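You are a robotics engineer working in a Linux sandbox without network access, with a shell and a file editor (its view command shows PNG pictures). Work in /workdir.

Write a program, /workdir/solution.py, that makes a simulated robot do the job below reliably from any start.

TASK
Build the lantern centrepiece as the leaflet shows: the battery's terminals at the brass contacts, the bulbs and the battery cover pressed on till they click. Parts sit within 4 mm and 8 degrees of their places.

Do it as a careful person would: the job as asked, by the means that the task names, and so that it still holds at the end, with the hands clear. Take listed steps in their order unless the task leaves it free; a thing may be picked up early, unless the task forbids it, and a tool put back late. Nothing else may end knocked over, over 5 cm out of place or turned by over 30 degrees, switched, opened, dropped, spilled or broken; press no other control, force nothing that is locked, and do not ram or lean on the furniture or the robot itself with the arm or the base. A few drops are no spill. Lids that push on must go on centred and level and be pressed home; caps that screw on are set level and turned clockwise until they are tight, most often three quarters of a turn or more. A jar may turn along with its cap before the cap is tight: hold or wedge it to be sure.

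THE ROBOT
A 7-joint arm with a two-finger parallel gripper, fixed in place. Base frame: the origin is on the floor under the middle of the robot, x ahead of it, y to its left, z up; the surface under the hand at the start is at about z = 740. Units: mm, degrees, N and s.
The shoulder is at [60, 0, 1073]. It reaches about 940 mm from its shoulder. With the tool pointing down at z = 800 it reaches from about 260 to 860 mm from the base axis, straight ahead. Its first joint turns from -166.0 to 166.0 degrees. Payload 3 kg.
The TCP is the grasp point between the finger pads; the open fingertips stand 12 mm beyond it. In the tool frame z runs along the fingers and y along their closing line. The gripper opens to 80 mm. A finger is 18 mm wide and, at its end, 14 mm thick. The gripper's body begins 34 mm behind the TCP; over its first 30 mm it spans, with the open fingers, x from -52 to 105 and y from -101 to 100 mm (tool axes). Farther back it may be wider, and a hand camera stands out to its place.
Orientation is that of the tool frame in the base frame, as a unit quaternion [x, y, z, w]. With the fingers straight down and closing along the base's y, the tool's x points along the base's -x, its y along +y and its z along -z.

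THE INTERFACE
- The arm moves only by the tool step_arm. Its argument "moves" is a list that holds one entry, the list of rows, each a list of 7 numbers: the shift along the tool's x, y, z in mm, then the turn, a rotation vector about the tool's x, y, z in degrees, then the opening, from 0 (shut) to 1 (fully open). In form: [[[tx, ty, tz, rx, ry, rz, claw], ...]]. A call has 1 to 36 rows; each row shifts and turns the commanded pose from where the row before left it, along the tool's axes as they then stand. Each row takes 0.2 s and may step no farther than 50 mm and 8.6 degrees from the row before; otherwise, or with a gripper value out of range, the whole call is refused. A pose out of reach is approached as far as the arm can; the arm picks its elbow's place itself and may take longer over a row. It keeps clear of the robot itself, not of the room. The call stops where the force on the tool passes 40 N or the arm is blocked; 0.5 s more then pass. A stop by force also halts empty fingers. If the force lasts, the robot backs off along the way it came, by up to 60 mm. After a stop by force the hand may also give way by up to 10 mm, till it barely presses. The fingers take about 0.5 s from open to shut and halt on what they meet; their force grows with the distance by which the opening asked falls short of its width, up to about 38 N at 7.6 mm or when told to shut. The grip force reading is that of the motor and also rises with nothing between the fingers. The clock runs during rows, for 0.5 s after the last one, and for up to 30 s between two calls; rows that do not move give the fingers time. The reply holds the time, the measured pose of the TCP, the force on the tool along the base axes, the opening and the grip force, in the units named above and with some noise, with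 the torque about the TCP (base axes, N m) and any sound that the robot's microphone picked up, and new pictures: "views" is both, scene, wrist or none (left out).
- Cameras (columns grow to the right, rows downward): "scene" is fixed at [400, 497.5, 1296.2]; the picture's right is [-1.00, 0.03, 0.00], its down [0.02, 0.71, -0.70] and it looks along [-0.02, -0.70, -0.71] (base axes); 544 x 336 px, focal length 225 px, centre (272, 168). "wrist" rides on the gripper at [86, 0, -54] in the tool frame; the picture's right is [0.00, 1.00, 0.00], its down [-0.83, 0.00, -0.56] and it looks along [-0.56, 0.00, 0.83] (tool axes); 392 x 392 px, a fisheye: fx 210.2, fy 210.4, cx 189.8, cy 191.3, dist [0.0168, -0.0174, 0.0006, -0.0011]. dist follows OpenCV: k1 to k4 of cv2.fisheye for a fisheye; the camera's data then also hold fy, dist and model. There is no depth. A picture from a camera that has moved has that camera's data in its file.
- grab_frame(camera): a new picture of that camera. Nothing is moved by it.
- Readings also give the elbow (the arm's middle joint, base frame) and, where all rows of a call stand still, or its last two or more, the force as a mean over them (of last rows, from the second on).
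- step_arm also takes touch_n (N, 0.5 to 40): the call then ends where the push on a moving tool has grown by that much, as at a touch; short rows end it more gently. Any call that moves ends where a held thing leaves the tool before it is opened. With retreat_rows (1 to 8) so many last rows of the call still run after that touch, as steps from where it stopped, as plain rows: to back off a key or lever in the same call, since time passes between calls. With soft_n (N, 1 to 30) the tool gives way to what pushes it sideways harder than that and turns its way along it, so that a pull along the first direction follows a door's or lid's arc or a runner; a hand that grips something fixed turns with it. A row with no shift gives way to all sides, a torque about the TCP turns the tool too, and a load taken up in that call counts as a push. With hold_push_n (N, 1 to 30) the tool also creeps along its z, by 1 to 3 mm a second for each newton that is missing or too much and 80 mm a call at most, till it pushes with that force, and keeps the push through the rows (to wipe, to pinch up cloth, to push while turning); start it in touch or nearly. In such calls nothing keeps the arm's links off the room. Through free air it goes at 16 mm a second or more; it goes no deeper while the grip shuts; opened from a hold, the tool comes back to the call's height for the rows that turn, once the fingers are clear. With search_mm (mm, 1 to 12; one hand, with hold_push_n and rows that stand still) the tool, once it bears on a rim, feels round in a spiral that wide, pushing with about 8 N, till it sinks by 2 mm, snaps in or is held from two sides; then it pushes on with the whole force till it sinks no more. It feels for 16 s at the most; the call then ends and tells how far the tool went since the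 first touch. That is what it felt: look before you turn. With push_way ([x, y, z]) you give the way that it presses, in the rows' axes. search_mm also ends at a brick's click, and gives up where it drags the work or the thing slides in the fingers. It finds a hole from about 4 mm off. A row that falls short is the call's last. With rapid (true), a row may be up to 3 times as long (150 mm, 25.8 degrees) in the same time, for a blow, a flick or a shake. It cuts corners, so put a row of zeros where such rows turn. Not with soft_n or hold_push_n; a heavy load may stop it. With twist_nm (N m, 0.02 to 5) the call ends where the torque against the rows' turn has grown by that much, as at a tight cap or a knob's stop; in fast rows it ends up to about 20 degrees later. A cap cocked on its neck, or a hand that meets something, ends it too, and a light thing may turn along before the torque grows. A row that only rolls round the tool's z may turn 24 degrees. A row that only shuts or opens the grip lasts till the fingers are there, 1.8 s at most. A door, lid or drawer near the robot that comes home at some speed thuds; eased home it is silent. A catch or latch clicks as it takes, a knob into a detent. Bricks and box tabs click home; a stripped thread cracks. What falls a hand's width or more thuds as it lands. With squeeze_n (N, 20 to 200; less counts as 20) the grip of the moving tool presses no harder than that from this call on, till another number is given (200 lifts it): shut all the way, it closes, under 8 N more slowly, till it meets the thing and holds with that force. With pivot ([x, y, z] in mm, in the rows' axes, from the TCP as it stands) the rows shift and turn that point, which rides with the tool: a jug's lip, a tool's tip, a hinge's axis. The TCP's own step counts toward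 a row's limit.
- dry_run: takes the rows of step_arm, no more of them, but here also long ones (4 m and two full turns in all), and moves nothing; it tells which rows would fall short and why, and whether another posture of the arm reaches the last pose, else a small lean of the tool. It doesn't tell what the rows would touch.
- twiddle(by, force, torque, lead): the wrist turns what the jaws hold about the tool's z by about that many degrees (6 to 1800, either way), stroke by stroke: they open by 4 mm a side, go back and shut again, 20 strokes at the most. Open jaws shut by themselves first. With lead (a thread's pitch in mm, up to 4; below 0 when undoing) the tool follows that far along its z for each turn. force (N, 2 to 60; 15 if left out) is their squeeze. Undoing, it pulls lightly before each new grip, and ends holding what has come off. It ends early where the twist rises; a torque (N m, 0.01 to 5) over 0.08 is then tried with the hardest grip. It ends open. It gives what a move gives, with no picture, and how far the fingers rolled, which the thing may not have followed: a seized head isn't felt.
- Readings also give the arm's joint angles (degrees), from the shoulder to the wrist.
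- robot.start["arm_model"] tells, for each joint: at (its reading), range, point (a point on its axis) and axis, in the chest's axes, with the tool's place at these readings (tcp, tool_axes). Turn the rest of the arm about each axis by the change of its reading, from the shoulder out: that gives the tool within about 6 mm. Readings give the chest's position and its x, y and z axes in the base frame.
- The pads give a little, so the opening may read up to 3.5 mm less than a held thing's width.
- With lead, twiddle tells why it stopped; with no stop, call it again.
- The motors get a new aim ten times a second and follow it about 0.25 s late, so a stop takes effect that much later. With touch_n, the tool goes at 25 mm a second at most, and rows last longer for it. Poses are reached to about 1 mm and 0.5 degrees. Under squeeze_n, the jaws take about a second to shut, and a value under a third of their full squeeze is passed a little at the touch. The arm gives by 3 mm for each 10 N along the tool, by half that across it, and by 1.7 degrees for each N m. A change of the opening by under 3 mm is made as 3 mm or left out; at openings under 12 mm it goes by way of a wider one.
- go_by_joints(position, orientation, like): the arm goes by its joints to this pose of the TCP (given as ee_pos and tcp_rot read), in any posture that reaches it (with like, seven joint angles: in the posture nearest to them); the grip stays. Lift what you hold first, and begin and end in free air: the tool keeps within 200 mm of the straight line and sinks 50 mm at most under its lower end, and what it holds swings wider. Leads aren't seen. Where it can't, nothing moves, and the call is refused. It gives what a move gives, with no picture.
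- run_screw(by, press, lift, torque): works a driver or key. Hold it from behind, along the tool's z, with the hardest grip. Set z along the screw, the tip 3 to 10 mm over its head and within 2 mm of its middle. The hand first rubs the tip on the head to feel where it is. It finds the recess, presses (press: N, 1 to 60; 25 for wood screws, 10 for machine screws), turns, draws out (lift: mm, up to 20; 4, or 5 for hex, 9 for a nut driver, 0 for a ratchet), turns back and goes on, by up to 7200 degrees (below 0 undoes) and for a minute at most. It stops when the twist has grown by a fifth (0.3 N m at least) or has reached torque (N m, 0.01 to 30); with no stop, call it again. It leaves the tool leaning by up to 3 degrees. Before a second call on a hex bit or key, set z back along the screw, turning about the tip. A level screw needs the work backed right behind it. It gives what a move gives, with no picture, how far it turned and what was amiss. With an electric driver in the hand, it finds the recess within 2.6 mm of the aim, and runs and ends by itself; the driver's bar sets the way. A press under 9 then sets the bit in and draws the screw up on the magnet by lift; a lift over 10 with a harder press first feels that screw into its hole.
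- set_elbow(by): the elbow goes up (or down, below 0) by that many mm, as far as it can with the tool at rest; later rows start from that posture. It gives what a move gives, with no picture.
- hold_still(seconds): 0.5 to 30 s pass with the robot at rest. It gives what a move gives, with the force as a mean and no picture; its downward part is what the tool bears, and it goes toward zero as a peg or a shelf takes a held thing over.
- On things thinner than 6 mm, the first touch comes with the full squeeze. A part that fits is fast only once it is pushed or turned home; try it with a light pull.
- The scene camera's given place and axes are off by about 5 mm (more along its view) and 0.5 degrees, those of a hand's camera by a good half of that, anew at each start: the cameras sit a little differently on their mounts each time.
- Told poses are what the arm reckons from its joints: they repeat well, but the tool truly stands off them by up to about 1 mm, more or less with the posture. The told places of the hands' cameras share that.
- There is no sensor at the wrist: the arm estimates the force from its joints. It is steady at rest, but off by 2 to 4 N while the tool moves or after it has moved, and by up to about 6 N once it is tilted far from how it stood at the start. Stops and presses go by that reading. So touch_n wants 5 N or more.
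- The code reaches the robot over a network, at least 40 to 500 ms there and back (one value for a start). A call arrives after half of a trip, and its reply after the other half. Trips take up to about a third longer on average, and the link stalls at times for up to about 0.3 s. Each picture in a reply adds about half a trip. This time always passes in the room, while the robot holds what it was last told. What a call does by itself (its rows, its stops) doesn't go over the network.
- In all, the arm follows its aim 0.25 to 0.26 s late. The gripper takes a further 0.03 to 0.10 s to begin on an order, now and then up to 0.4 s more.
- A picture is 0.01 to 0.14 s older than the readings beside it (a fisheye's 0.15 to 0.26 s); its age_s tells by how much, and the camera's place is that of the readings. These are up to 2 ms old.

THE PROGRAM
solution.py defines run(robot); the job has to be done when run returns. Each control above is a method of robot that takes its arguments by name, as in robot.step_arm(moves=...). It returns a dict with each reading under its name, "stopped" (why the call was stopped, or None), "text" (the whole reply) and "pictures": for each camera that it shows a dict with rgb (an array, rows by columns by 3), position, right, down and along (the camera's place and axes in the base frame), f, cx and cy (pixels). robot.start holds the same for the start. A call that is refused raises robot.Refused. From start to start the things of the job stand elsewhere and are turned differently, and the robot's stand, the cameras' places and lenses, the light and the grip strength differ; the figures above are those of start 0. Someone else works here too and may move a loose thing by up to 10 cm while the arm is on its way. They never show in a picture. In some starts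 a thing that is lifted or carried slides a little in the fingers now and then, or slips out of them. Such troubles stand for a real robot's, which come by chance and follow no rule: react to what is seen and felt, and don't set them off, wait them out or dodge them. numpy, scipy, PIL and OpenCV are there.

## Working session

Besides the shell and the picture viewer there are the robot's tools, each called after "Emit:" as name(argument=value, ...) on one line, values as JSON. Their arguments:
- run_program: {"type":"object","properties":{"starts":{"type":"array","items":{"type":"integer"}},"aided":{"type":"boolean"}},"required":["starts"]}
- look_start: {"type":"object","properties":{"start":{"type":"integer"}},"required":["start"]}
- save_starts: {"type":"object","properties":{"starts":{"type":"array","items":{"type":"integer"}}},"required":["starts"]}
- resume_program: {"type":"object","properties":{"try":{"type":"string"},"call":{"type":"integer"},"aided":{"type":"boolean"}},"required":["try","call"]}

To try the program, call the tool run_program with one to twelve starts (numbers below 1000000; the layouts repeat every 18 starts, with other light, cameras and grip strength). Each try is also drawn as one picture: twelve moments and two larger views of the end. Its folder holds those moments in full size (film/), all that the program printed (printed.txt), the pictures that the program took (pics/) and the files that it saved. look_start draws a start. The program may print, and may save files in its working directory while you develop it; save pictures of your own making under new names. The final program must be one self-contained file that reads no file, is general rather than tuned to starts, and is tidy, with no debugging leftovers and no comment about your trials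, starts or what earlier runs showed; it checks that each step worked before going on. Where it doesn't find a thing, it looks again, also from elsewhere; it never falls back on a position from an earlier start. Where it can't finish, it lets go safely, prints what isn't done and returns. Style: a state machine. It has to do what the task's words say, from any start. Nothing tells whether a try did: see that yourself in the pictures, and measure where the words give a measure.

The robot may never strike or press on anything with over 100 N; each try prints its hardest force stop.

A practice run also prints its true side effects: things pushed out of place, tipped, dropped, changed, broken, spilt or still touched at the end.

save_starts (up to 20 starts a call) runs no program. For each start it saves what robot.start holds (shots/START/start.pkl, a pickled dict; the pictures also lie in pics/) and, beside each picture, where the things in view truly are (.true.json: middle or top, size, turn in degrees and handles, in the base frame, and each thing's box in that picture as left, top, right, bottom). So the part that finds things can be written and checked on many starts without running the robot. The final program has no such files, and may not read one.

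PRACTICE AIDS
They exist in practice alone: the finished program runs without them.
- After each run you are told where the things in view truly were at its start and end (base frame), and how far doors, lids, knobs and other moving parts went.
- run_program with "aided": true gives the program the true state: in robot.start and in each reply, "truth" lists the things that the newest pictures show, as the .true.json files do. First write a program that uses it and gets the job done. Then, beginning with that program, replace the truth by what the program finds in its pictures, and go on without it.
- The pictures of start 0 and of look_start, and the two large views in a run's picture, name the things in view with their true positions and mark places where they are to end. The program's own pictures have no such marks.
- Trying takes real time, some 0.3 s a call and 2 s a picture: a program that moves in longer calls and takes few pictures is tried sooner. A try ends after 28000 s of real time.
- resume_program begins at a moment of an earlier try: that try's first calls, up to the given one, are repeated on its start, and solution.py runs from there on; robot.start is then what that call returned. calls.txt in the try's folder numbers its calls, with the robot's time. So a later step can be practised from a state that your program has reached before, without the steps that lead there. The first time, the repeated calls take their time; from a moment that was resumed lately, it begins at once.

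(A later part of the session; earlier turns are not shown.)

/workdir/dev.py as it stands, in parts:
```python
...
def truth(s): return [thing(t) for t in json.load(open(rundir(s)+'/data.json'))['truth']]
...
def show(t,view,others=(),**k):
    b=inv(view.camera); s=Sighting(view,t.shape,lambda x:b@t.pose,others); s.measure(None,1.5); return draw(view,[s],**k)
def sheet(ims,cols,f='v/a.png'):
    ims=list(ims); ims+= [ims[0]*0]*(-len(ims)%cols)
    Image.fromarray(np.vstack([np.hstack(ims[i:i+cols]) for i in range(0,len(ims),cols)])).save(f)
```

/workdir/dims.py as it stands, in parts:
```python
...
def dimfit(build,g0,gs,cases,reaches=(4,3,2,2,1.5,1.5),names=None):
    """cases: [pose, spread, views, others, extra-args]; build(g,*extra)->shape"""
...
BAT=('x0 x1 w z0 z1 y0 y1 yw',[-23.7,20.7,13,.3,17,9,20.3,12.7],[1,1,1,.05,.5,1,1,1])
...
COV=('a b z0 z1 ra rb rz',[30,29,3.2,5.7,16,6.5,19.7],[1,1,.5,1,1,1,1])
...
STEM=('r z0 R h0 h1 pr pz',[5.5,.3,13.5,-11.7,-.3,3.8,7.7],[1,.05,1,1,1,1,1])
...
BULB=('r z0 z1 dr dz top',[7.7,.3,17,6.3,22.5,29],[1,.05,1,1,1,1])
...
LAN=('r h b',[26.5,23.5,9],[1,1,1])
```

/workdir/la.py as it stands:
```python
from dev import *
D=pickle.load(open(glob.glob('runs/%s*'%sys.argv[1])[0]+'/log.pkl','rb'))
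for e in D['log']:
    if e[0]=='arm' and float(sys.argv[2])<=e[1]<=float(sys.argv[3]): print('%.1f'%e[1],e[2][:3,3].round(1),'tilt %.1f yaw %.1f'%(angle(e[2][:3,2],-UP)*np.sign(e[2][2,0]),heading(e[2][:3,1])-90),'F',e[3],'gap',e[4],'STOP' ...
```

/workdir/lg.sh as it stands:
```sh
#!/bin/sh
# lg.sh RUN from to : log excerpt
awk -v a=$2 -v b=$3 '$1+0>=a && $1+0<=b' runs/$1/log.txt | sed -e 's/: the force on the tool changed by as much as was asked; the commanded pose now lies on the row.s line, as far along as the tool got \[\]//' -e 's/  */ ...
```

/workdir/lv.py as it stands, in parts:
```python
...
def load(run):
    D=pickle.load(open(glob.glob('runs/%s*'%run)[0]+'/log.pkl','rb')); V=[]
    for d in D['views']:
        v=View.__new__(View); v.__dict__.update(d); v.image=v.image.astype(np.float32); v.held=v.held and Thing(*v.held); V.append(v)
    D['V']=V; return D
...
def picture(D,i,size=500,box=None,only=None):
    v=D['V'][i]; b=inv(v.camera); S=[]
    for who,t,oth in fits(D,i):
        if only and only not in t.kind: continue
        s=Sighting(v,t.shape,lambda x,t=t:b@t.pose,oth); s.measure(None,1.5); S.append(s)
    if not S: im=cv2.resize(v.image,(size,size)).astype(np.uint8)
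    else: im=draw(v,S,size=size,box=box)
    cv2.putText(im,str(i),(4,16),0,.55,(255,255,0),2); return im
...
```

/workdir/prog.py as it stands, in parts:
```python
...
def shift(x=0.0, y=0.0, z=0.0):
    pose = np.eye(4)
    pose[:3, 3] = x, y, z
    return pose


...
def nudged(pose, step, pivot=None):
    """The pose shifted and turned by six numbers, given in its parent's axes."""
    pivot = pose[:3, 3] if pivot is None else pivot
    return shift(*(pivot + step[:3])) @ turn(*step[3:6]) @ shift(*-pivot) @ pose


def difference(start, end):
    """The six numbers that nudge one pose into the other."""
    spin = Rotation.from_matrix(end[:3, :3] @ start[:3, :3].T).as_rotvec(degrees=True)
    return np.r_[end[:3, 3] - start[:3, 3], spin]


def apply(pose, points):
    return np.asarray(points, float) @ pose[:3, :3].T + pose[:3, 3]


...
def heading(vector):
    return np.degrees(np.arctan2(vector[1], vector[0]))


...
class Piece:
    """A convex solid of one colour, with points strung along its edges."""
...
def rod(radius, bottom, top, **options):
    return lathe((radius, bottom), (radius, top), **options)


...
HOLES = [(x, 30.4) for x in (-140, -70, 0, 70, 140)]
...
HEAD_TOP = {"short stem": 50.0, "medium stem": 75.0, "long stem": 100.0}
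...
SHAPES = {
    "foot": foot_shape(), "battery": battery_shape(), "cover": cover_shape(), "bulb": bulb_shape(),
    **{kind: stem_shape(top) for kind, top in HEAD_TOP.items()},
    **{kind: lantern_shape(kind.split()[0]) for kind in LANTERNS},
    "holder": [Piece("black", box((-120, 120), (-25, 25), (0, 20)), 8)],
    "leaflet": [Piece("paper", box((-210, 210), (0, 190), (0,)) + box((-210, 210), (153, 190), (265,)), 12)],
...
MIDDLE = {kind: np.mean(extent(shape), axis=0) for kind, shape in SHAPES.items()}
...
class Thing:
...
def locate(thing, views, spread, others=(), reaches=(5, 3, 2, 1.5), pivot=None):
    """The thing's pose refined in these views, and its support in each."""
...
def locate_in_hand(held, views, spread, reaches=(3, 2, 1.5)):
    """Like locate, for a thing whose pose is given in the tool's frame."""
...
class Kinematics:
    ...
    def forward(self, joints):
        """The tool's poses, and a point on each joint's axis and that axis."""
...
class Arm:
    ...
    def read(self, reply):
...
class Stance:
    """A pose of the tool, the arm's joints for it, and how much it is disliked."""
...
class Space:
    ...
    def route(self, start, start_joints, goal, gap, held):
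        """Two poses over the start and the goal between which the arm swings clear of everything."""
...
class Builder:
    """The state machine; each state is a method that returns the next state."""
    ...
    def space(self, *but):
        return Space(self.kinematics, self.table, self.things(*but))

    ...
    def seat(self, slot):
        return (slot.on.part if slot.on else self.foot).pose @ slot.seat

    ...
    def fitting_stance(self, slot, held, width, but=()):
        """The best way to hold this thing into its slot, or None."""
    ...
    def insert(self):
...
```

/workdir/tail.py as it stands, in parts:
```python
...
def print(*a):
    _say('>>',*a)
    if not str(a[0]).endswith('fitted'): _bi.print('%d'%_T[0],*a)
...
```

```bash
cd /workdir && ./lg.sh 011_start4 270 384 | grep -v "loc approach"; python3 lv.py 011_start4 73 74 75 76 135 136; grep -h "map" runs/011_start3/log.txt | cut -c1-90; python3 - <<'E'
import json,glob
print(open('/workdir/v/truth.txt').read()[:600])
E
```

```text
 272.9 loc release cover [64] [-0.25 -0.27 0.57 0 0 0] sup [0.63]
 274.0 >> cover fitted
 274.0 CHOOSE call 166 cover
 274.0 plan short stem [752 119 767] cost 0 tilt -0 
 274.0 APPROACH call 166 short stem
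 282.2 GRASP call 171 short stem
 291.6 hold short stem [67] [-0.91 0.02 -0.96 -0.09 -0.30 0] sup 0.81 gap 26.7
 291.6 CARRY call 178 short stem
 294.8 hold short stem [68] [0.03 -0.16 0.03 0.09 0.04 0] sup 0.83 gap 26.7
 294.8 loc carry foot [68] [-0.03 -0.63 0 0 0 -0.01] sup [0.89]
 294.8 INSERT call 180 short stem
 297.2 hold short stem [69] [0.38 -0.04 -0.15 0.06 0.30 -0.01] sup 0.81 gap 26.7
 297.2 loc measure_slot foot [69] [-0.34 -0.05 0 0 0 -0.01] sup [0.80]
 304.2 RELEASE call 186 short stem
 309.4 loc release short stem [70] [-0.05 -0.26 0.01 0 0 0] sup [0.75]
 310.5 >> short stem fitted
 310.5 CHOOSE call 191 short stem
 310.5 plan short stem [639 320 767] cost 9 tilt 42 
 310.5 APPROACH call 191 short stem
 318.6 GRASP call 196 short stem
 328.3 hold short stem [73] [-0.69 -0.07 0.29 -0.03 -1.09 -0.02] sup 0.72 gap 26.7
 328.3 CARRY call 203 short stem
 332.0 hold short stem [74] [-0.52 0.04 -0.22 -0.03 -0.58 -0.02] sup 0.67 gap 26.7
 332.0 loc carry foot [74] [0.22 -0.18 0 0 0 -0.09] sup [0.97]
 332.0 INSERT call 205 short stem
 334.4 hold short stem [75] [-0.30 0.02 -0.28 -0.03 -0.47 -0.03] sup 0.68 gap 26.7
 334.4 loc measure_slot foot [75] [-0.42 -0.11 0 0 0 -0.04] sup [0.97]
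 338.8 ! stopped in row 6 [302.4 118.0 810.8] F [1.2 2.0 5.2] gap 26.7
 343.2 ! stopped in row 6 [302.3 118.4 810.7] F [2.1 0.9 3.6] gap 26.7
 347.6 ! stopped in row 6 [302.8 117.8 810.4] F [2.1 0.3 2.2] gap 26.7
 351.9 ! stopped in row 6 [303.5 118.6 810.2] F [2.0 0.9 2.6] gap 26.7
 356.1 ! stopped in row 6 [301.6 120.0 810.6] F [2.5 1.2 3.0] gap 26.7
 360.4 ! stopped in row 6 [301.8 117.0 810.6] F [2.0 1.1 2.1] gap 26.7
 364.9 ! stopped in row 7 [304.1 116.9 810.1] F [1.6 0.3 2.5] gap 26.7
 369.3 ! stopped in row 7 [304.4 119.3 810.0] F [3.3 0.9 2.5] gap 26.7
 373.6 ! stopped in row 6 [303.3 119.4 810.0] F [2.1 -0.1 4.1] gap 26.7
 378.2 ! stopped in row 7 [301.2 119.5 809.6] F [2.3 -0.6 2.4] gap 26.7
 383.0 ! stopped in row 8 [300.4 117.8 809.0] F [0.9 1.2 2.2] gap 26.7
 384.0 PUT_ASIDE call 252 short stem
  82.4    map foot[604 138 753] leaflet[1038 175 875] yellow lantern[610 -99 762] yellow l
 495.0    map foot[604 138 753] leaflet[1038 175 875] yellow lantern[610 -99 762] yellow l
--- 0 [270.4, -308.1, 1017.6] [ 400.   497.5 1296.2] 224.9 210.2 189.8 191.3 [-0.0, 0.0, 1072.9]
   block battery (775,-148,748 y-107 t0 r730); bulb (450,366,748 y177 t93 r534) (598,290,748 y164 t93 r611) (631,60,748 y38 t93 r574) (663,267,748 y-72 t93 r659); long stem (806,295,794 y-37 t0 r802); medium stem (540,247,781 y-90 t0 r539) (548,126,781 y84 t0 r504); oak centrepiece foot (552,-107,754 y22 t0 r503); short stem (471,43,769 y165 t0 r413) (475,159,769 y-131 t0 r444); red (615,-321,763 y90 t0 r641); white (491,-442,763 y-42 t0 r617) (668,-479,763 y95 t0 r774); yellow (527,-299,763 y146 t
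```

View /workdir/v/a.png

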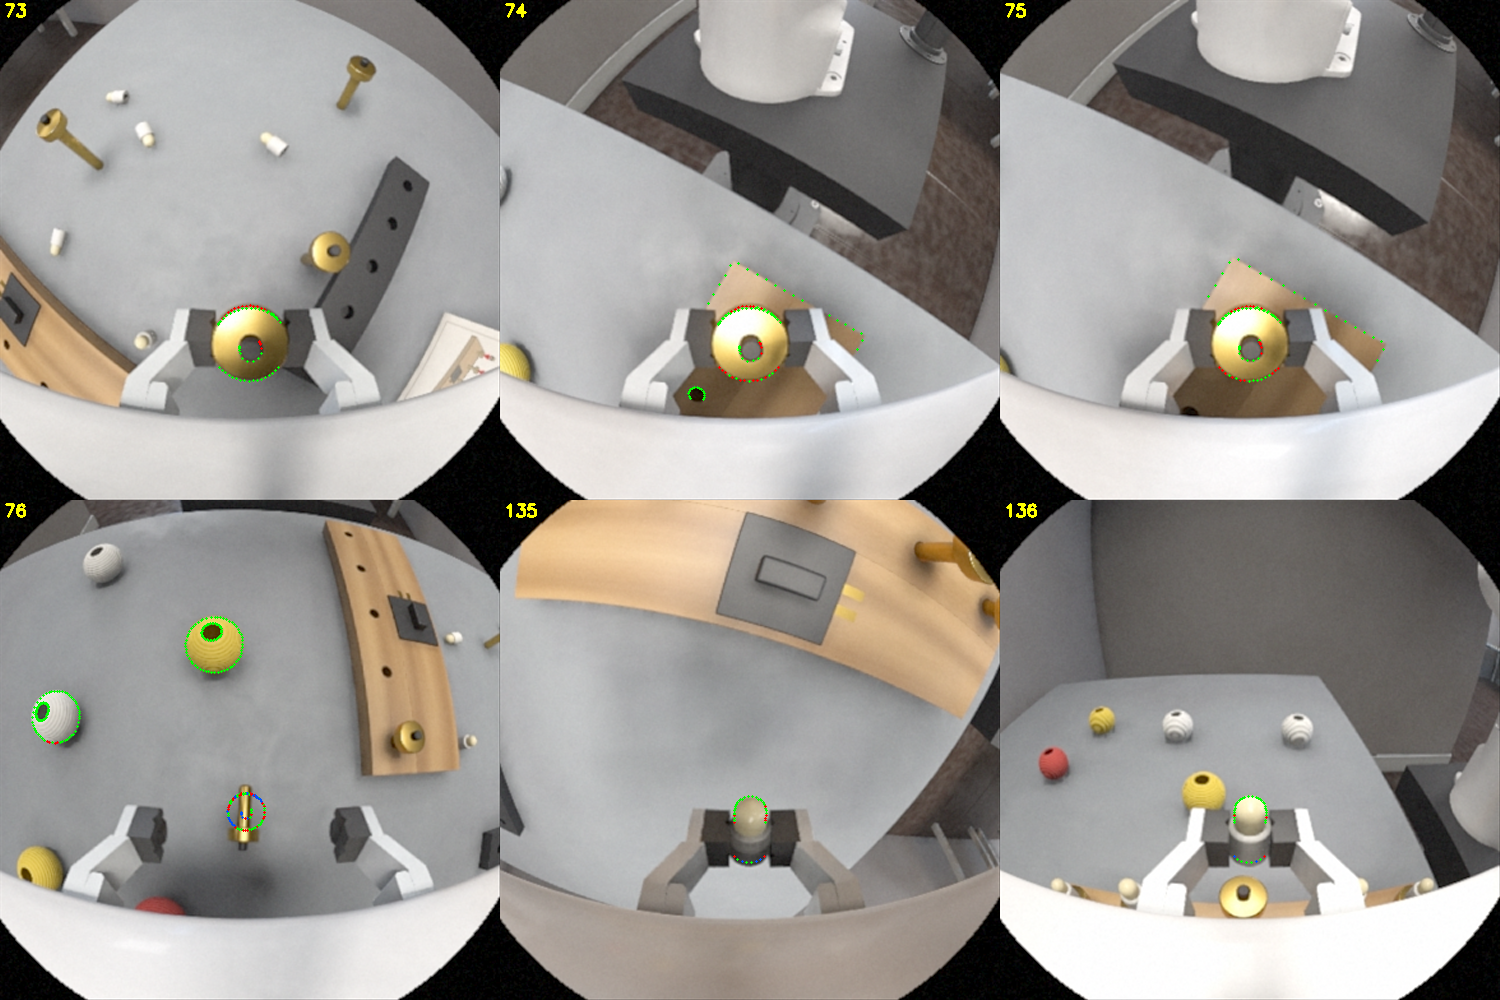

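```bash
cd /workdir && export OMP_NUM_THREADS=1 OPENBLAS_NUM_THREADS=1 && cat > t15.py <<'E'
from lv import *
class R: pass
def restore(run,t):
    D=load(run); s=int(run.split('start')[1]); r=R(); r.start=pickle.load(open(f'shots/{s%18}/start.pkl','rb')); b=Builder(r); b.table=D['table']; b.mount=D['mount']; b.white=D['white']
    st=[e for e in D['log'] if e[0]=='state' and e[1]<=t][-1]; W=[Thing(*w) for w in st[3]]; b.foot,b.leaflet=W[:2]; b.held=st[4] and Thing(*st[4])
    b.loose=[]
    for w in W[2:]:
        sl=[q for q in b.slots if q.kind==w.kind and not q.part and (not q.on or q.on.part) and norm(b.seat(q)[:3,3]-w.pose[:3,3])<6]
        if sl: sl[0].part=w
        else: b.loose.append(w)
    a=[e for e in D['log'] if e[0]=='arm' and e[1]<=t][-1]; b.arm.pose,b.arm.gap,b.arm.joints=a[2],a[4],a[5]; b.held_width=a[4]
    b.slot=next((q for q in b.slots if not q.part),None)
    return b,D
if __name__=='__main__':
  for run,t in (('011_start3',481.2),('011_start17',366.2)):
    b,D=restore(run,t); st=b.fitting_stance(b.slot,b.held,b.held_width); goal=Stance(shift(z=b.slot.entry+45)@st.tool,st.joints,0)
    f,sw,l=b.space().route(b.arm.pose,b.arm.joints,goal,b.arm.gap,b.held); T=b.kinematics.forward(sw)[0]
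    print(np.hstack([sw,T[:,:3,3]])[::3].round(0))
E
python3 t15.py
```

```text
[[ 31.  58.   0.  59.  23.  53. -70. 733. 465. 890.]
 [ 33.  57.   0.  62.  12.  58. -67. 706. 448. 866.]
 [ 34.  55.   0.  65.   1.  63. -63. 684. 424. 847.]
 [ 35.  54.  -0.  69.  -9.  67. -60. 666. 396. 836.]
 [ 37.  53.  -0.  72. -20.  72. -57. 654. 365. 832.]
 [ 38.  52.  -0.  75. -31.  77. -53. 648. 335. 838.]
 [ 39.  50.  -0.  78. -42.  81. -50. 647. 308. 851.]
 [ 40.  49.  -0.  82. -53.  86. -47. 650. 287. 873.]]
[[  27.   63.   -1.   58.  -29.    8. -148.  853.  431.  943.]
 [  24.   62.   -1.   59.  -25.   22. -128.  870.  358.  917.]
 [  21.   60.   -1.   59.  -21.   37. -109.  867.  288.  895.]
 [  18.   58.   -0.   60.  -17.   52.  -89.  846.  223.  878.]
 [  15.   57.   -0.   60.  -13.   66.  -70.  810.  168.  871.]
 [  13.   55.   -0.   61.   -9.   81.  -50.  764.  124.  874.]
 [  10.   53.   -0.   62.   -5.   95.  -31.  713.   90.  889.]
 [   7.   51.   -0.   62.   -1.  110.  -11.  661.   66.  917.]]
```

```bash
cd /workdir && export OMP_NUM_THREADS=1 OPENBLAS_NUM_THREADS=1 && cat > t16.py <<'E'
from lv import *
def wide(held,v):
    out=[]
    for x,z,r in product((-6,-3,0,3,6),(-6,-3,0,3,6),(-20,-10,0,10,20)):
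        p,s=locate_in_hand(Thing(held.kind,nudged(held.pose,np.array([x,0,z,0,r,0]),np.zeros(3))),[v],(2,.3,2,.4,6,.4),(4,2.5,1.5)); out.append((s,p))
    return max(out,key=lambda o:o[0])
D=load('011_start4'); ims=[]
H={e[5][-1]:e for e in D['log'] if e[0]=='hold'}
for i in (73,74,75):
    v=D['V'][i]; h=Thing(H[73][2],H[73][3]); s,p=wide(h,v); print(i,s,difference(h.pose,p), apply(p,[0,0,45]))
    ims.append(show(Thing(h.kind,v.tool@p),v,size=500))
for i in (71,72): ims.append(picture(D,i,only='short'))
D=load('011_start1'); ims.append(picture(D,[e for e in D['log'] if e[0]=='loc' and e[2]=='release'][0][6][0],box=(190,200,90)))
sheet(ims,3)
E
python3 t16.py; ./lg.sh 011_start4 310 329
```

```text
73 0.8211414516287655 [-3.92  0.02 -0.89 -0.02 -4.7  -0.03] [-1.4  -0.01  1.97]
74 0.8039974468216708 [-5.62 -0.12 -0.58  0.04 -5.83  0.04] [-2.5  -0.08  2.92]
75 0.8093770035751939 [-5.47 -0.12 -0.74  0.05 -5.91  0.01] [-2.31 -0.09  2.81]
 310.5 >> short stem fitted
 310.5 CHOOSE call 191 short stem
 310.5 plan short stem [639 320 767] cost 9 tilt 42 
 310.5 APPROACH call 191 short stem
 316.1 loc approach bulb [71] [0.21 -0.41 -0.21 0 0 1.08] sup [0.75]
 316.1 loc approach bulb [71] [-0.17 0.07 -0.08 0 0 2.29] sup [0.78]
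 316.1 loc approach holder [71] [0.36 -0.86 -0.10 0 0 -0.10] sup [0.97]
 316.1 loc approach bulb [71] [-1.97 -0.36 -0.14 0 0 1.06] sup [0.83]
 316.1 loc approach short stem [71] [-0.20 -1.09 -0.33 0 0 1.15] sup [0.88]
 316.1 loc approach long stem [71] [-1.00 -0.31 -0.69 0 0 4.25] sup [0.92]
 316.1 loc approach medium stem [71] [0.05 -0.51 0.11 0 0 2.54] sup [0.68]
 318.6 loc approach short stem [71, 72] [-0.09 -0.02 -0.66 0 0 -1.43] sup [0.88 0.74]
 318.6 GRASP call 196 short stem
 328.3 hold short stem [73] [-0.69 -0.07 0.29 -0.03 -1.09 -0.02] sup 0.72 gap 26.7
 328.3 CARRY call 203 short stem
```

View /workdir/v/a.png

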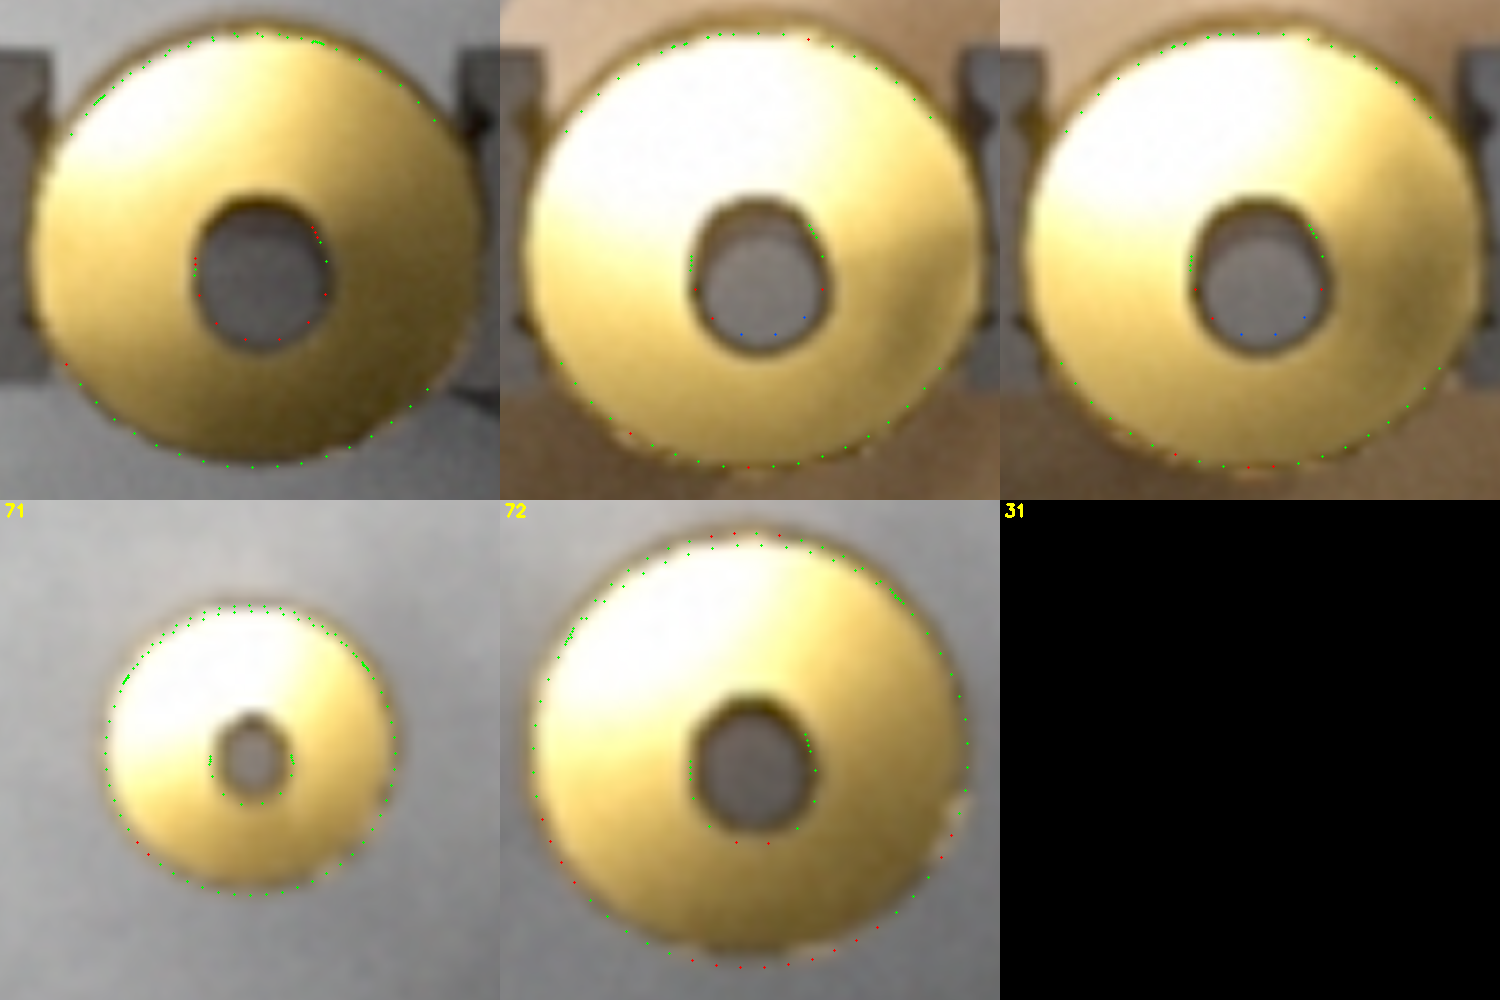

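```bash
cd /workdir && export OMP_NUM_THREADS=1 OPENBLAS_NUM_THREADS=1 && cat > t17.py <<'E'
from dims import *
from lv import load
C={k:[] for k in ('battery','cover','stem','bulb','lantern')}; C2={k:[] for k in C}
for run in ['010']+['011_start%d'%s for s in (1,2,3,4,5,17)]:
    D=load(run)
    for e in D['log']:
        if e[0]!='loc' or min(e[7])<.4: continue
        k=e[3].split()[-1]
        if k not in C: continue
        ex=(HEAD_TOP[e[3]],) if k=='stem' else (e[3].split()[0],) if k=='lantern' else ()
        vs=[D['V'][i] for i in e[6]]; oth=[Thing(*o) for o in e[8]]+[v.held for v in vs[-1:] if v.held]
        if e[2]=='approach' and len(vs)==2: C[k].append([e[4],(1,1,.1,0,0,2),vs,oth,ex])
        if e[2]=='measure_slot' or e[2]=='release' and k in('bulb','cover','stem'): C2[k].append([e[4],(.3,.3,.3,0,0,0),vs,oth,ex])
for k,b,(nm,g,gs) in (('battery',battery,BAT),('cover',cover,COV),('stem',stem,STEM),('bulb',bulb,BULB),('lantern',lantern,LAN)):
    print(k,len(C[k]),len(C2[k])); dimfit(b,g,np.array(gs),C[k],names=nm,reaches=(3,2,2,1.5))
    if C2[k]: dimfit(b,g,np.array(gs),C2[k],names=nm,reaches=(3,2,2,1.5))
E
python3 t17.py; python3 - <<'E'
import sys; sys.path.insert(0,'/workdir')
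from lv import *
ims=[]
for run in ['010']+['011_start%d'%s for s in (1,2,3,4,5,17)]:
    D=load(run); e=[e for e in D['log'] if e[0]=='loc' and e[2]=='release'][0]; v=D['V'][e[6][0]]
    ims.append(show(Thing(e[3],e[4]),v,size=375))
sheet(ims,4)
E
```

```text
battery 7 0
{'x0': -23.42, 'x1': 20.57, 'w': 12.62, 'z0': 0.36, 'z1': 15.89, 'y0': 8.42, 'y1': 20.84, 'yw': 12.81} sd [0.31 0.31 0.03 0.05 0.09 0.31 0.3  0.05] med 0.29 sup 0.87 dx [ 0.08  0.06  0.03  0.   -0.    0.11]
cover 7 7
{'a': 29.77, 'b': 28.83, 'z0': 3.78, 'z1': 6.72, 'ra': 15.37, 'rb': 6.6, 'rz': 20.39} sd [0.07 0.05 0.21 0.19 0.06 0.04 0.15] med 0.27 sup 0.77 dx [-0.06 -0.13  0.01 -0.    0.   -0.01]
{'a': 29.73, 'b': 28.82, 'z0': 3.2, 'z1': 6.27, 'ra': 15.62, 'rb': 6.51, 'rz': 19.84} sd [0.1  0.06 0.5  0.22 0.07 0.04 0.19] med 0.23 sup 0.81 dx [ 0.01 -0.    0.01 -0.   -0.    0.  ]
stem 38 78
{'r': 5.69, 'z0': 0.44, 'R': 13.6, 'h0': -11.48, 'h1': -0.28, 'pr': 3.77, 'pz': 7.5} sd [0.01 0.05 0.01 0.06 0.05 0.02 0.07] med 0.29 sup 0.86 dx [-0.13 -0.09  0.02  0.   -0.    0.07]
{'r': 5.83, 'z0': 0.3, 'R': 13.61, 'h0': -11.72, 'h1': -0.33, 'pr': 3.83, 'pz': 7.4} sd [0.01 0.05 0.01 0.05 0.05 0.02 0.06] med 0.33 sup 0.81 dx [ 0.18 -0.11 -0.    0.   -0.    0.  ]
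bulb 32 24
{'r': 7.68, 'z0': 0.34, 'z1': 16.07, 'dr': 5.88, 'dz': 23.25, 'top': 28.01} sd [0.02 0.05 0.07 0.02 0.14 0.07] med 0.34 sup 0.83 dx [ 0.15  0.04 -0.    0.   -0.    0.06]
{'r': 7.99, 'z0': 0.3, 'z1': 16.6, 'dr': 6.25, 'dz': 22.76, 'top': 29.06} sd [0.02 0.05 0.09 0.03 0.21 0.09] med 0.36 sup 0.8 dx [-0.04 -0.05  0.   -0.    0.    0.  ]
lantern 20 0
{'r': 27.24, 'h': 23.12, 'b': 8.99} sd [0.02 0.03 0.02] med 0.29 sup 0.86 dx [ 0.12  0.02 -0.01  0.   -0.   -0.04]
```

View /workdir/v/a.png

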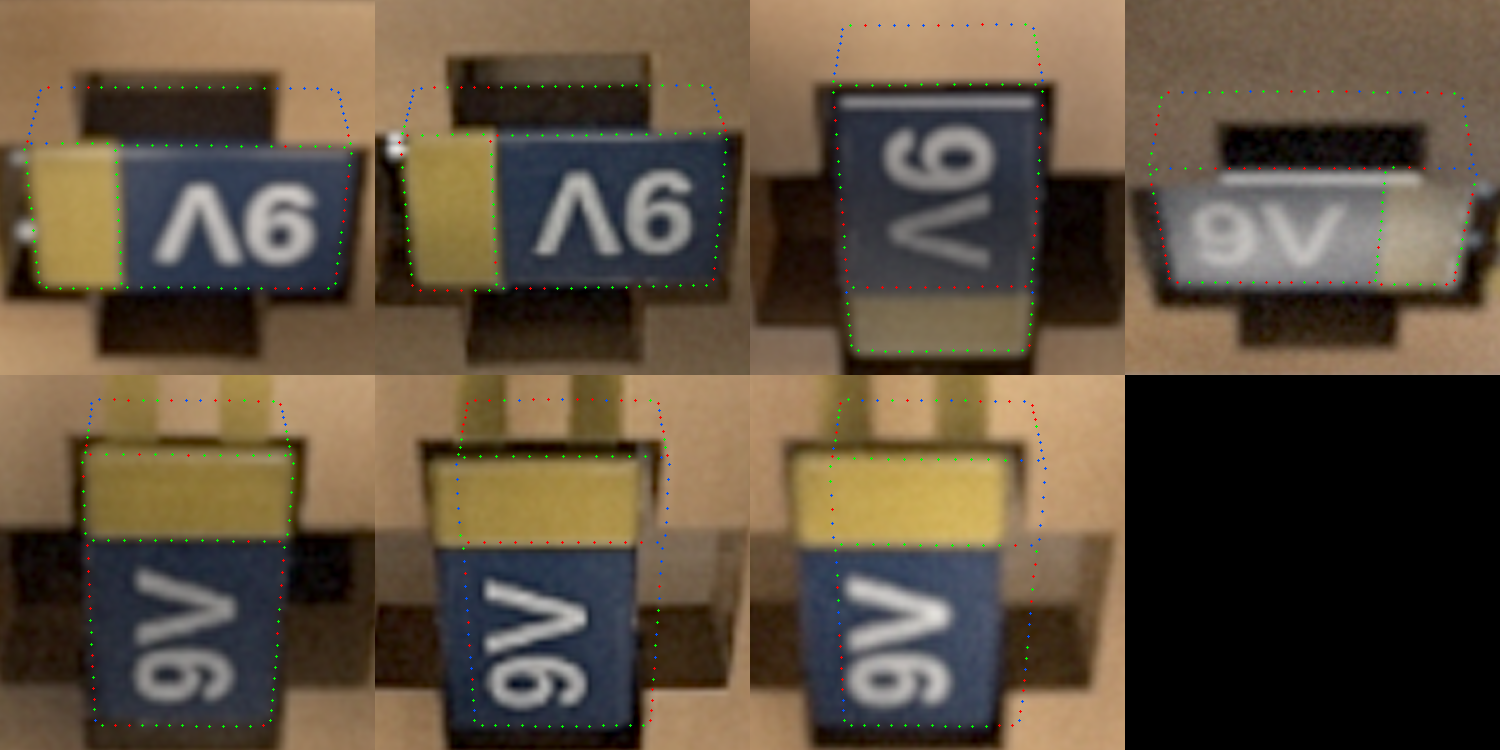

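```bash
cd /workdir && export OMP_NUM_THREADS=1 OPENBLAS_NUM_THREADS=1 && for s in 1 2 3 4 5 17; do awk '/INSERT/{k=$5" "$6; n=0; c=$4; f=1} f&&/stopped/{n++} f&&/RELEASE|PUT_ASIDE|RECOVER/{printf "%s:%d ", k, n; f=0} END{print ""}' runs/011_start$s/log.txt; done; python3 la.py 011_start5 112 130;./lg.sh 011_start5 112 160 | grep -v approach
cat > t18.py <<'E'
from lv import *
SHAPES['hole']=[Piece('hole',rod(6,0,.05,sides=20),1)]; MIDDLE['hole']=np.zeros(3)
for run in ['010']+['011_start%d'%s for s in (1,2,3,4,5,17)]:
    D=load(run); L=D['log']; out=[]
    for n,e in enumerate(L):
        if e[0]=='loc' and e[2]=='measure_slot' and e[3]=='foot':
            v=D['V'][e[6][0]]
            if 'stem' not in v.held.kind: continue
            H=[apply(e[5],[*h,27.85]) for h in HOLES]; h=min(H,key=lambda h:norm(h[:2]-v.held.pose[:2,3]))
            p,s=locate(Thing('hole',shift(*h)),[D['V'][v.idx-1],v],(1,1,0,0,0,0),reaches=(3,2,1.5))
            r=[q for q in L[n:] if q[0]=='loc' and q[2]=='release'][:1]
            if r: print(run,v.idx,'hole',(p[:2,3]-h[:2]),s,'stem after',r[0][5][:2,3]-h[:2], 'yaw %.0f'%(heading(v.tool[:3,1])-90))
E
python3 t18.py
```

```text
battery :0 cover :1 short stem:0 short stem:0 medium stem:0 medium stem:0 long stem:0 bulb :6 
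battery :0 cover :1 short stem:0 short stem:1 medium stem:1 medium stem:0 long stem:0 bulb :1 bulb :1 bulb :1 bulb :1 bulb :1 white lantern:1 white lantern:2 yellow lantern:1 yellow lantern:1 red lantern:1 
battery :0 cover :1 short stem:0 short stem:0 medium stem:0 medium stem:0 long stem:0 bulb :1 bulb :2 bulb :2 bulb :1 bulb :1 white lantern:1 white lantern:1 yellow lantern:1 yellow lantern:1 red lantern:1 
battery :1 cover :1 short stem:0 short stem:11 short stem:2 medium stem:0 medium stem:1 long stem:1 bulb :2 bulb :1 bulb :1 bulb :1 
battery :0 cover :1 short stem:1 short stem:0 medium stem:0 medium stem:0 long stem:5 bulb :1 bulb :1 bulb :1 bulb :1 bulb :8 white lantern:1 white lantern:2 yellow lantern:1 yellow lantern:1 red lantern:0 
battery :0 cover :1 short stem:0 short stem:0 medium stem:0 
112.2 [749.6  16.6 759. ] tilt 0.3 yaw -196.9 F [-0.4  1.6  1.1] gap 45.0  
114.0 [749.6  16.6 758.9] tilt 0.3 yaw -196.9 F [-0.6  1.7  1.1] gap 25.5  
115.0 [749.6  16.6 758.9] tilt 0.3 yaw -196.9 F [-0.4  1.7  1.1] gap 25.2  
115.9 [749.6  16.  774. ] tilt 0.3 yaw -196.9 F [0.6 0.6 0.1] gap 25.2  
117.3 [749.5  17.1 863.2] tilt 0.3 yaw -196.8 F [-0.7  0.5  0.3] gap 25.2  
118.3 [749.8  17.  863.4] tilt 0.3 yaw -196.9 F [-1.5  0.7  1.3] gap 25.2  
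121.3 [520.1 134.7 845.3] tilt 0.9 yaw -266.6 F [ 0.6 -0.3 -0.1] gap 25.2  
122.3 [520.2 134.7 845.3] tilt 0.9 yaw -266.5 F [ 0.5 -0.2 -0.1] gap 25.2  
123.8 [520.2 133.7 798.4] tilt 0.7 yaw -267.0 F [-1.7  0.8  0.4] gap 25.2  
124.9 [520.1 133.7 798.6] tilt 0.7 yaw -267.0 F [-1.7  0.9  0.3] gap 25.2  
126.0 [519.8 134.  791.8] tilt 0.3 yaw -267.0 F [-0.7 -0.6  1.2] gap 25.2  
126.7 [519.7 134.1 789.6] tilt 1.0 yaw -267.0 F [-0.6  0.4  0. ] gap 25.2  
127.5 [519.5 133.9 788.5] tilt 0.8 yaw -267.0 F [-2.5  0.2  2.6] gap 25.2  
129.2 [519.3 134.5 780.2] tilt 0.3 yaw -267.1 F [-0.2 -1.2  2.1] gap 25.2  
 118.3 hold battery [22] [-0.92 -0.17 0.06 0.11 -0.64 -0.04] sup 0.73 gap 25.2
 118.3 CARRY call 56 battery
 122.3 hold battery [23] [-0.13 0.03 0.08 -0.01 -0.07 0.01] sup 0.78 gap 25.2
 122.3 loc carry foot [23] [0.05 -0.34 0 0 0 -0.06] sup [0.90]
 122.3 INSERT call 58 battery
 124.9 hold battery [24] [0.07 -0.16 -0.05 0.07 0.05 -0.25] sup 0.71 gap 25.2
 124.9 loc measure_slot foot [24] [-0.26 0.43 0 0 0 -0.01] sup [0.87]
 129.2 RELEASE call 64 battery
 132.8 loc release battery [25] [0.00 0 0 0 0 0] sup [0.00]
 133.9 >> battery fitted
 133.9 CHOOSE call 68 battery
 133.9 plan cover [732 104 750] cost 0 tilt -0 
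 133.9 APPROACH call 68 cover
 140.9 GRASP call 73 cover
 150.3 hold cover [28] [0.11 -0.10 -0.14 -0.08 0.04 0.17] sup 0.84 gap 13.2
 150.3 CARRY call 80 cover
 153.8 hold cover [29] [-0.04 0 0.01 -0.03 -0.04 0.03] sup 0.73 gap 13.2
 153.8 loc carry foot [29] [2.82 0.29 0 0 0 -0.08] sup [0.90]
 153.8 INSERT call 82 cover
 156.1 hold cover [30] [-0.07 -0.01 -0.01 0.01 0.10 -0.01] sup 0.70 gap 13.2
 156.1 loc measure_slot foot [30] [-0.19 -0.04 0 0 0 0.06] sup [0.86]
010 37 hole [-0.04 -0.07] [0.97 0.97] stem after [ 0.71 -0.27] yaw -23
010 43 hole [0.01 0.03] [0.98 0.99] stem after [ 0.28 -0.22] yaw 21
010 49 hole [0.09 0.01] [0.94 0.97] stem after [-0.2   0.18] yaw 22
010 55 hole [ 0.08 -0.21] [0.97 0.96] stem after [0.44 0.14] yaw 21
010 61 hole [-1.18  2.42] [0.96 0.85] stem after [-4.22  0.92] yaw -9
010 66 hole [-0.13 -0.02] [0.92 0.92] stem after [-0.37 -0.17] yaw 22
011_start1 42 hole [ 0.17 -0.18] [0.94 0.92] stem after [ 0.43 -0.01] yaw 43
011_start1 48 hole [-0.02 -0.26] [0.94 0.94] stem after [-0.09  0.24] yaw 28
011_start1 54 hole [-0.18 -0.52] [0.95 0.92] stem after [ 0.05 -0.43] yaw 43
011_start1 60 hole [-0.37  0.03] [0.96 0.96] stem after [-0.27  0.36] yaw -2
011_start1 66 hole [ 0.04 -0.51] [0.94 0.98] stem after [ 0.27 -0.47] yaw 28
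011_start2 39 hole [-0.1  -0.17] [0.96 0.96] stem after [ 0.03 -0.23] yaw 41
011_start2 45 hole [0.03 0.09] [0.84 0.  ] stem after [0.83 0.01] yaw 26
011_start2 51 hole [ 0.11 -0.37] [0.99 0.98] stem after [0.12 0.16] yaw 41
011_start2 57 hole [-0.2  -0.04] [0.92 0.73] stem after [1.2 0.7] yaw 11
011_start2 63 hole [ 0.07 -0.32] [0.94 0.97] stem after [ 0.5  -0.06] yaw 41
011_start3 38 hole [-0.02 -0.11] [0.94 0.91] stem after [0.75 0.31] yaw 36
011_start3 44 hole [-0.23  0.11] [0.9  0.94] stem after [-0.4 -0. ] yaw 6
011_start3 50 hole [ 0.08 -0.22] [0.88 0.9 ] stem after [0.99 0.31] yaw 51
011_start3 56 hole [ 0.28 -0.03] [0.89 0.89] stem after [ 0.66 -0.05] yaw 36
011_start3 62 hole [ 0.41 -0.1 ] [0.94 0.95] stem after [0.58 0.74] yaw 36
011_start4 69 hole [ 0.18 -0.24] [0.94 0.91] stem after [-0.05 -0.26] yaw 46
011_start4 75 hole [0. 0.] [0. 0.] stem after [-0.89 -0.38] yaw 31
011_start4 84 hole [0. 0.] [0. 0.] stem after [0.3  0.32] yaw -74
011_start4 90 hole [ 0.08 -0.44] [0.98 0.97] stem after [0.16 0.25] yaw 46
011_start4 96 hole [0.06 0.07] [0.97 0.78] stem after [0.44 0.49] yaw 16
011_start4 102 hole [-0.03 -0.79] [0.98 0.76] stem after [ 0.39 -0.24] yaw 30
011_start5 36 hole [ 0.23 -0.25] [0.9  0.88] stem after [ 0.25 -0.36] yaw 64
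011_start5 42 hole [-0.04 -0.05] [0.93 0.91] stem after [0.26 0.18] yaw 33
011_start5 48 hole [-0.03 -0.18] [0.95 0.91] stem after [ 0.47 -0.07] yaw 48
011_start5 54 hole [ 0.14 -0.06] [0.96 0.91] stem after [0.03 0.19] yaw 33
011_start5 60 hole [-0.37 -0.37] [0.98 0.  ] stem after [ 1.23 -0.22] yaw 19
011_start17 52 hole [-0.   -0.09] [0.96 0.97] stem after [0.57 0.13] yaw 49
011_start17 58 hole [-0.05  0.  ] [0.95 0.95] stem after [-0.29 -0.17] yaw 4
011_start17 64 hole [ 0.13 -0.16] [0.93 0.96] stem after [0.02 0.3 ] yaw 49
```

```bash
cd /workdir && ./lg.sh 011_start5 629 700 | grep -v "loc approach"; python3 lv.py 011_start5 $(./lg.sh 011_start5 640 660 | grep hold | sed 's/.*bulb \[\([0-9]*\)\].*/\1:bulb/') $(./lg.sh 011_start5 640 660 | grep hold | sed 's/.*bulb \[\([0-9]*\)\].*/\1/')
```

```text
 629.9 >> bulb put aside
 629.9 CHOOSE call 432 bulb
 629.9 plan bulb [707 210 747] cost 5 tilt 28 
 629.9 APPROACH call 432 bulb
 637.4 GRASP call 437 bulb
 646.8 hold bulb [97] [-0.38 -0.15 -0.28 0.04 -0.47 0.08] sup 0.65 gap 14.4
 646.8 CARRY call 444 bulb
 654.3 hold bulb [98] [-0.06 -0.03 -0.05 0.01 0.16 0.01] sup 0.61 gap 14.4
 654.3 loc carry foot [98] [3.15 1.06 0 0 0 0.09] sup [0.94]
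 654.3 INSERT call 446 bulb
 656.6 hold bulb [99] [0.03 -0.04 -0.13 0.04 0.28 -0.04] sup 0.60 gap 14.4
 656.6 loc measure_slot foot [99] [-0.03 0.88 0 0 0 0.03] sup [0.75]
 656.6 loc measure_slot long stem [98, 99] [0.70 -1.62 -0.01 0.58 -0.86 0] sup [0.73 0.73]
 660.6 ! stopped in row 4 [584.1 140.4 871.9] F [0.4 2.0 3.3] gap 14.4
 664.2 ! stopped in row 4 [584.6 140.2 872.0] F [-1.6 1.2 1.7] gap 14.4
 667.9 ! stopped in row 4 [583.9 141.0 872.1] F [-0.6 0.8 2.1] gap 14.4
 671.6 ! stopped in row 4 [583.5 140.3 872.2] F [-0.3 -1.5 1.8] gap 14.4
 675.2 ! stopped in row 4 [585.1 139.3 872.2] F [-1.1 2.2 1.2] gap 14.4
 679.0 ! stopped in row 4 [585.4 141.7 872.0] F [0.1 1.8 -0.8] gap 14.4
 682.9 ! stopped in row 4 [583.3 141.7 871.9] F [0.4 1.9 1.0] gap 14.4
 687.4 ! stopped in row 8 [582.4 139.9 865.1] F [-0.5 1.3 2.6] gap 14.4
 690.3 ! None ['heard: snap'] [581.4 139.6 863.4] F [-0.9 1.1 10.8] gap 14.4
 691.0 RELEASE call 484 bulb
 695.0 loc release bulb [100] [2.01 1.06 0.10 0 0 0] sup [0.82]
 696.1 >> bulb fitted
 696.1 CHOOSE call 488 bulb
 696.1 plan white lantern [562 -203 762] cost 5 tilt 0 
 696.1 APPROACH call 488 white lantern
```

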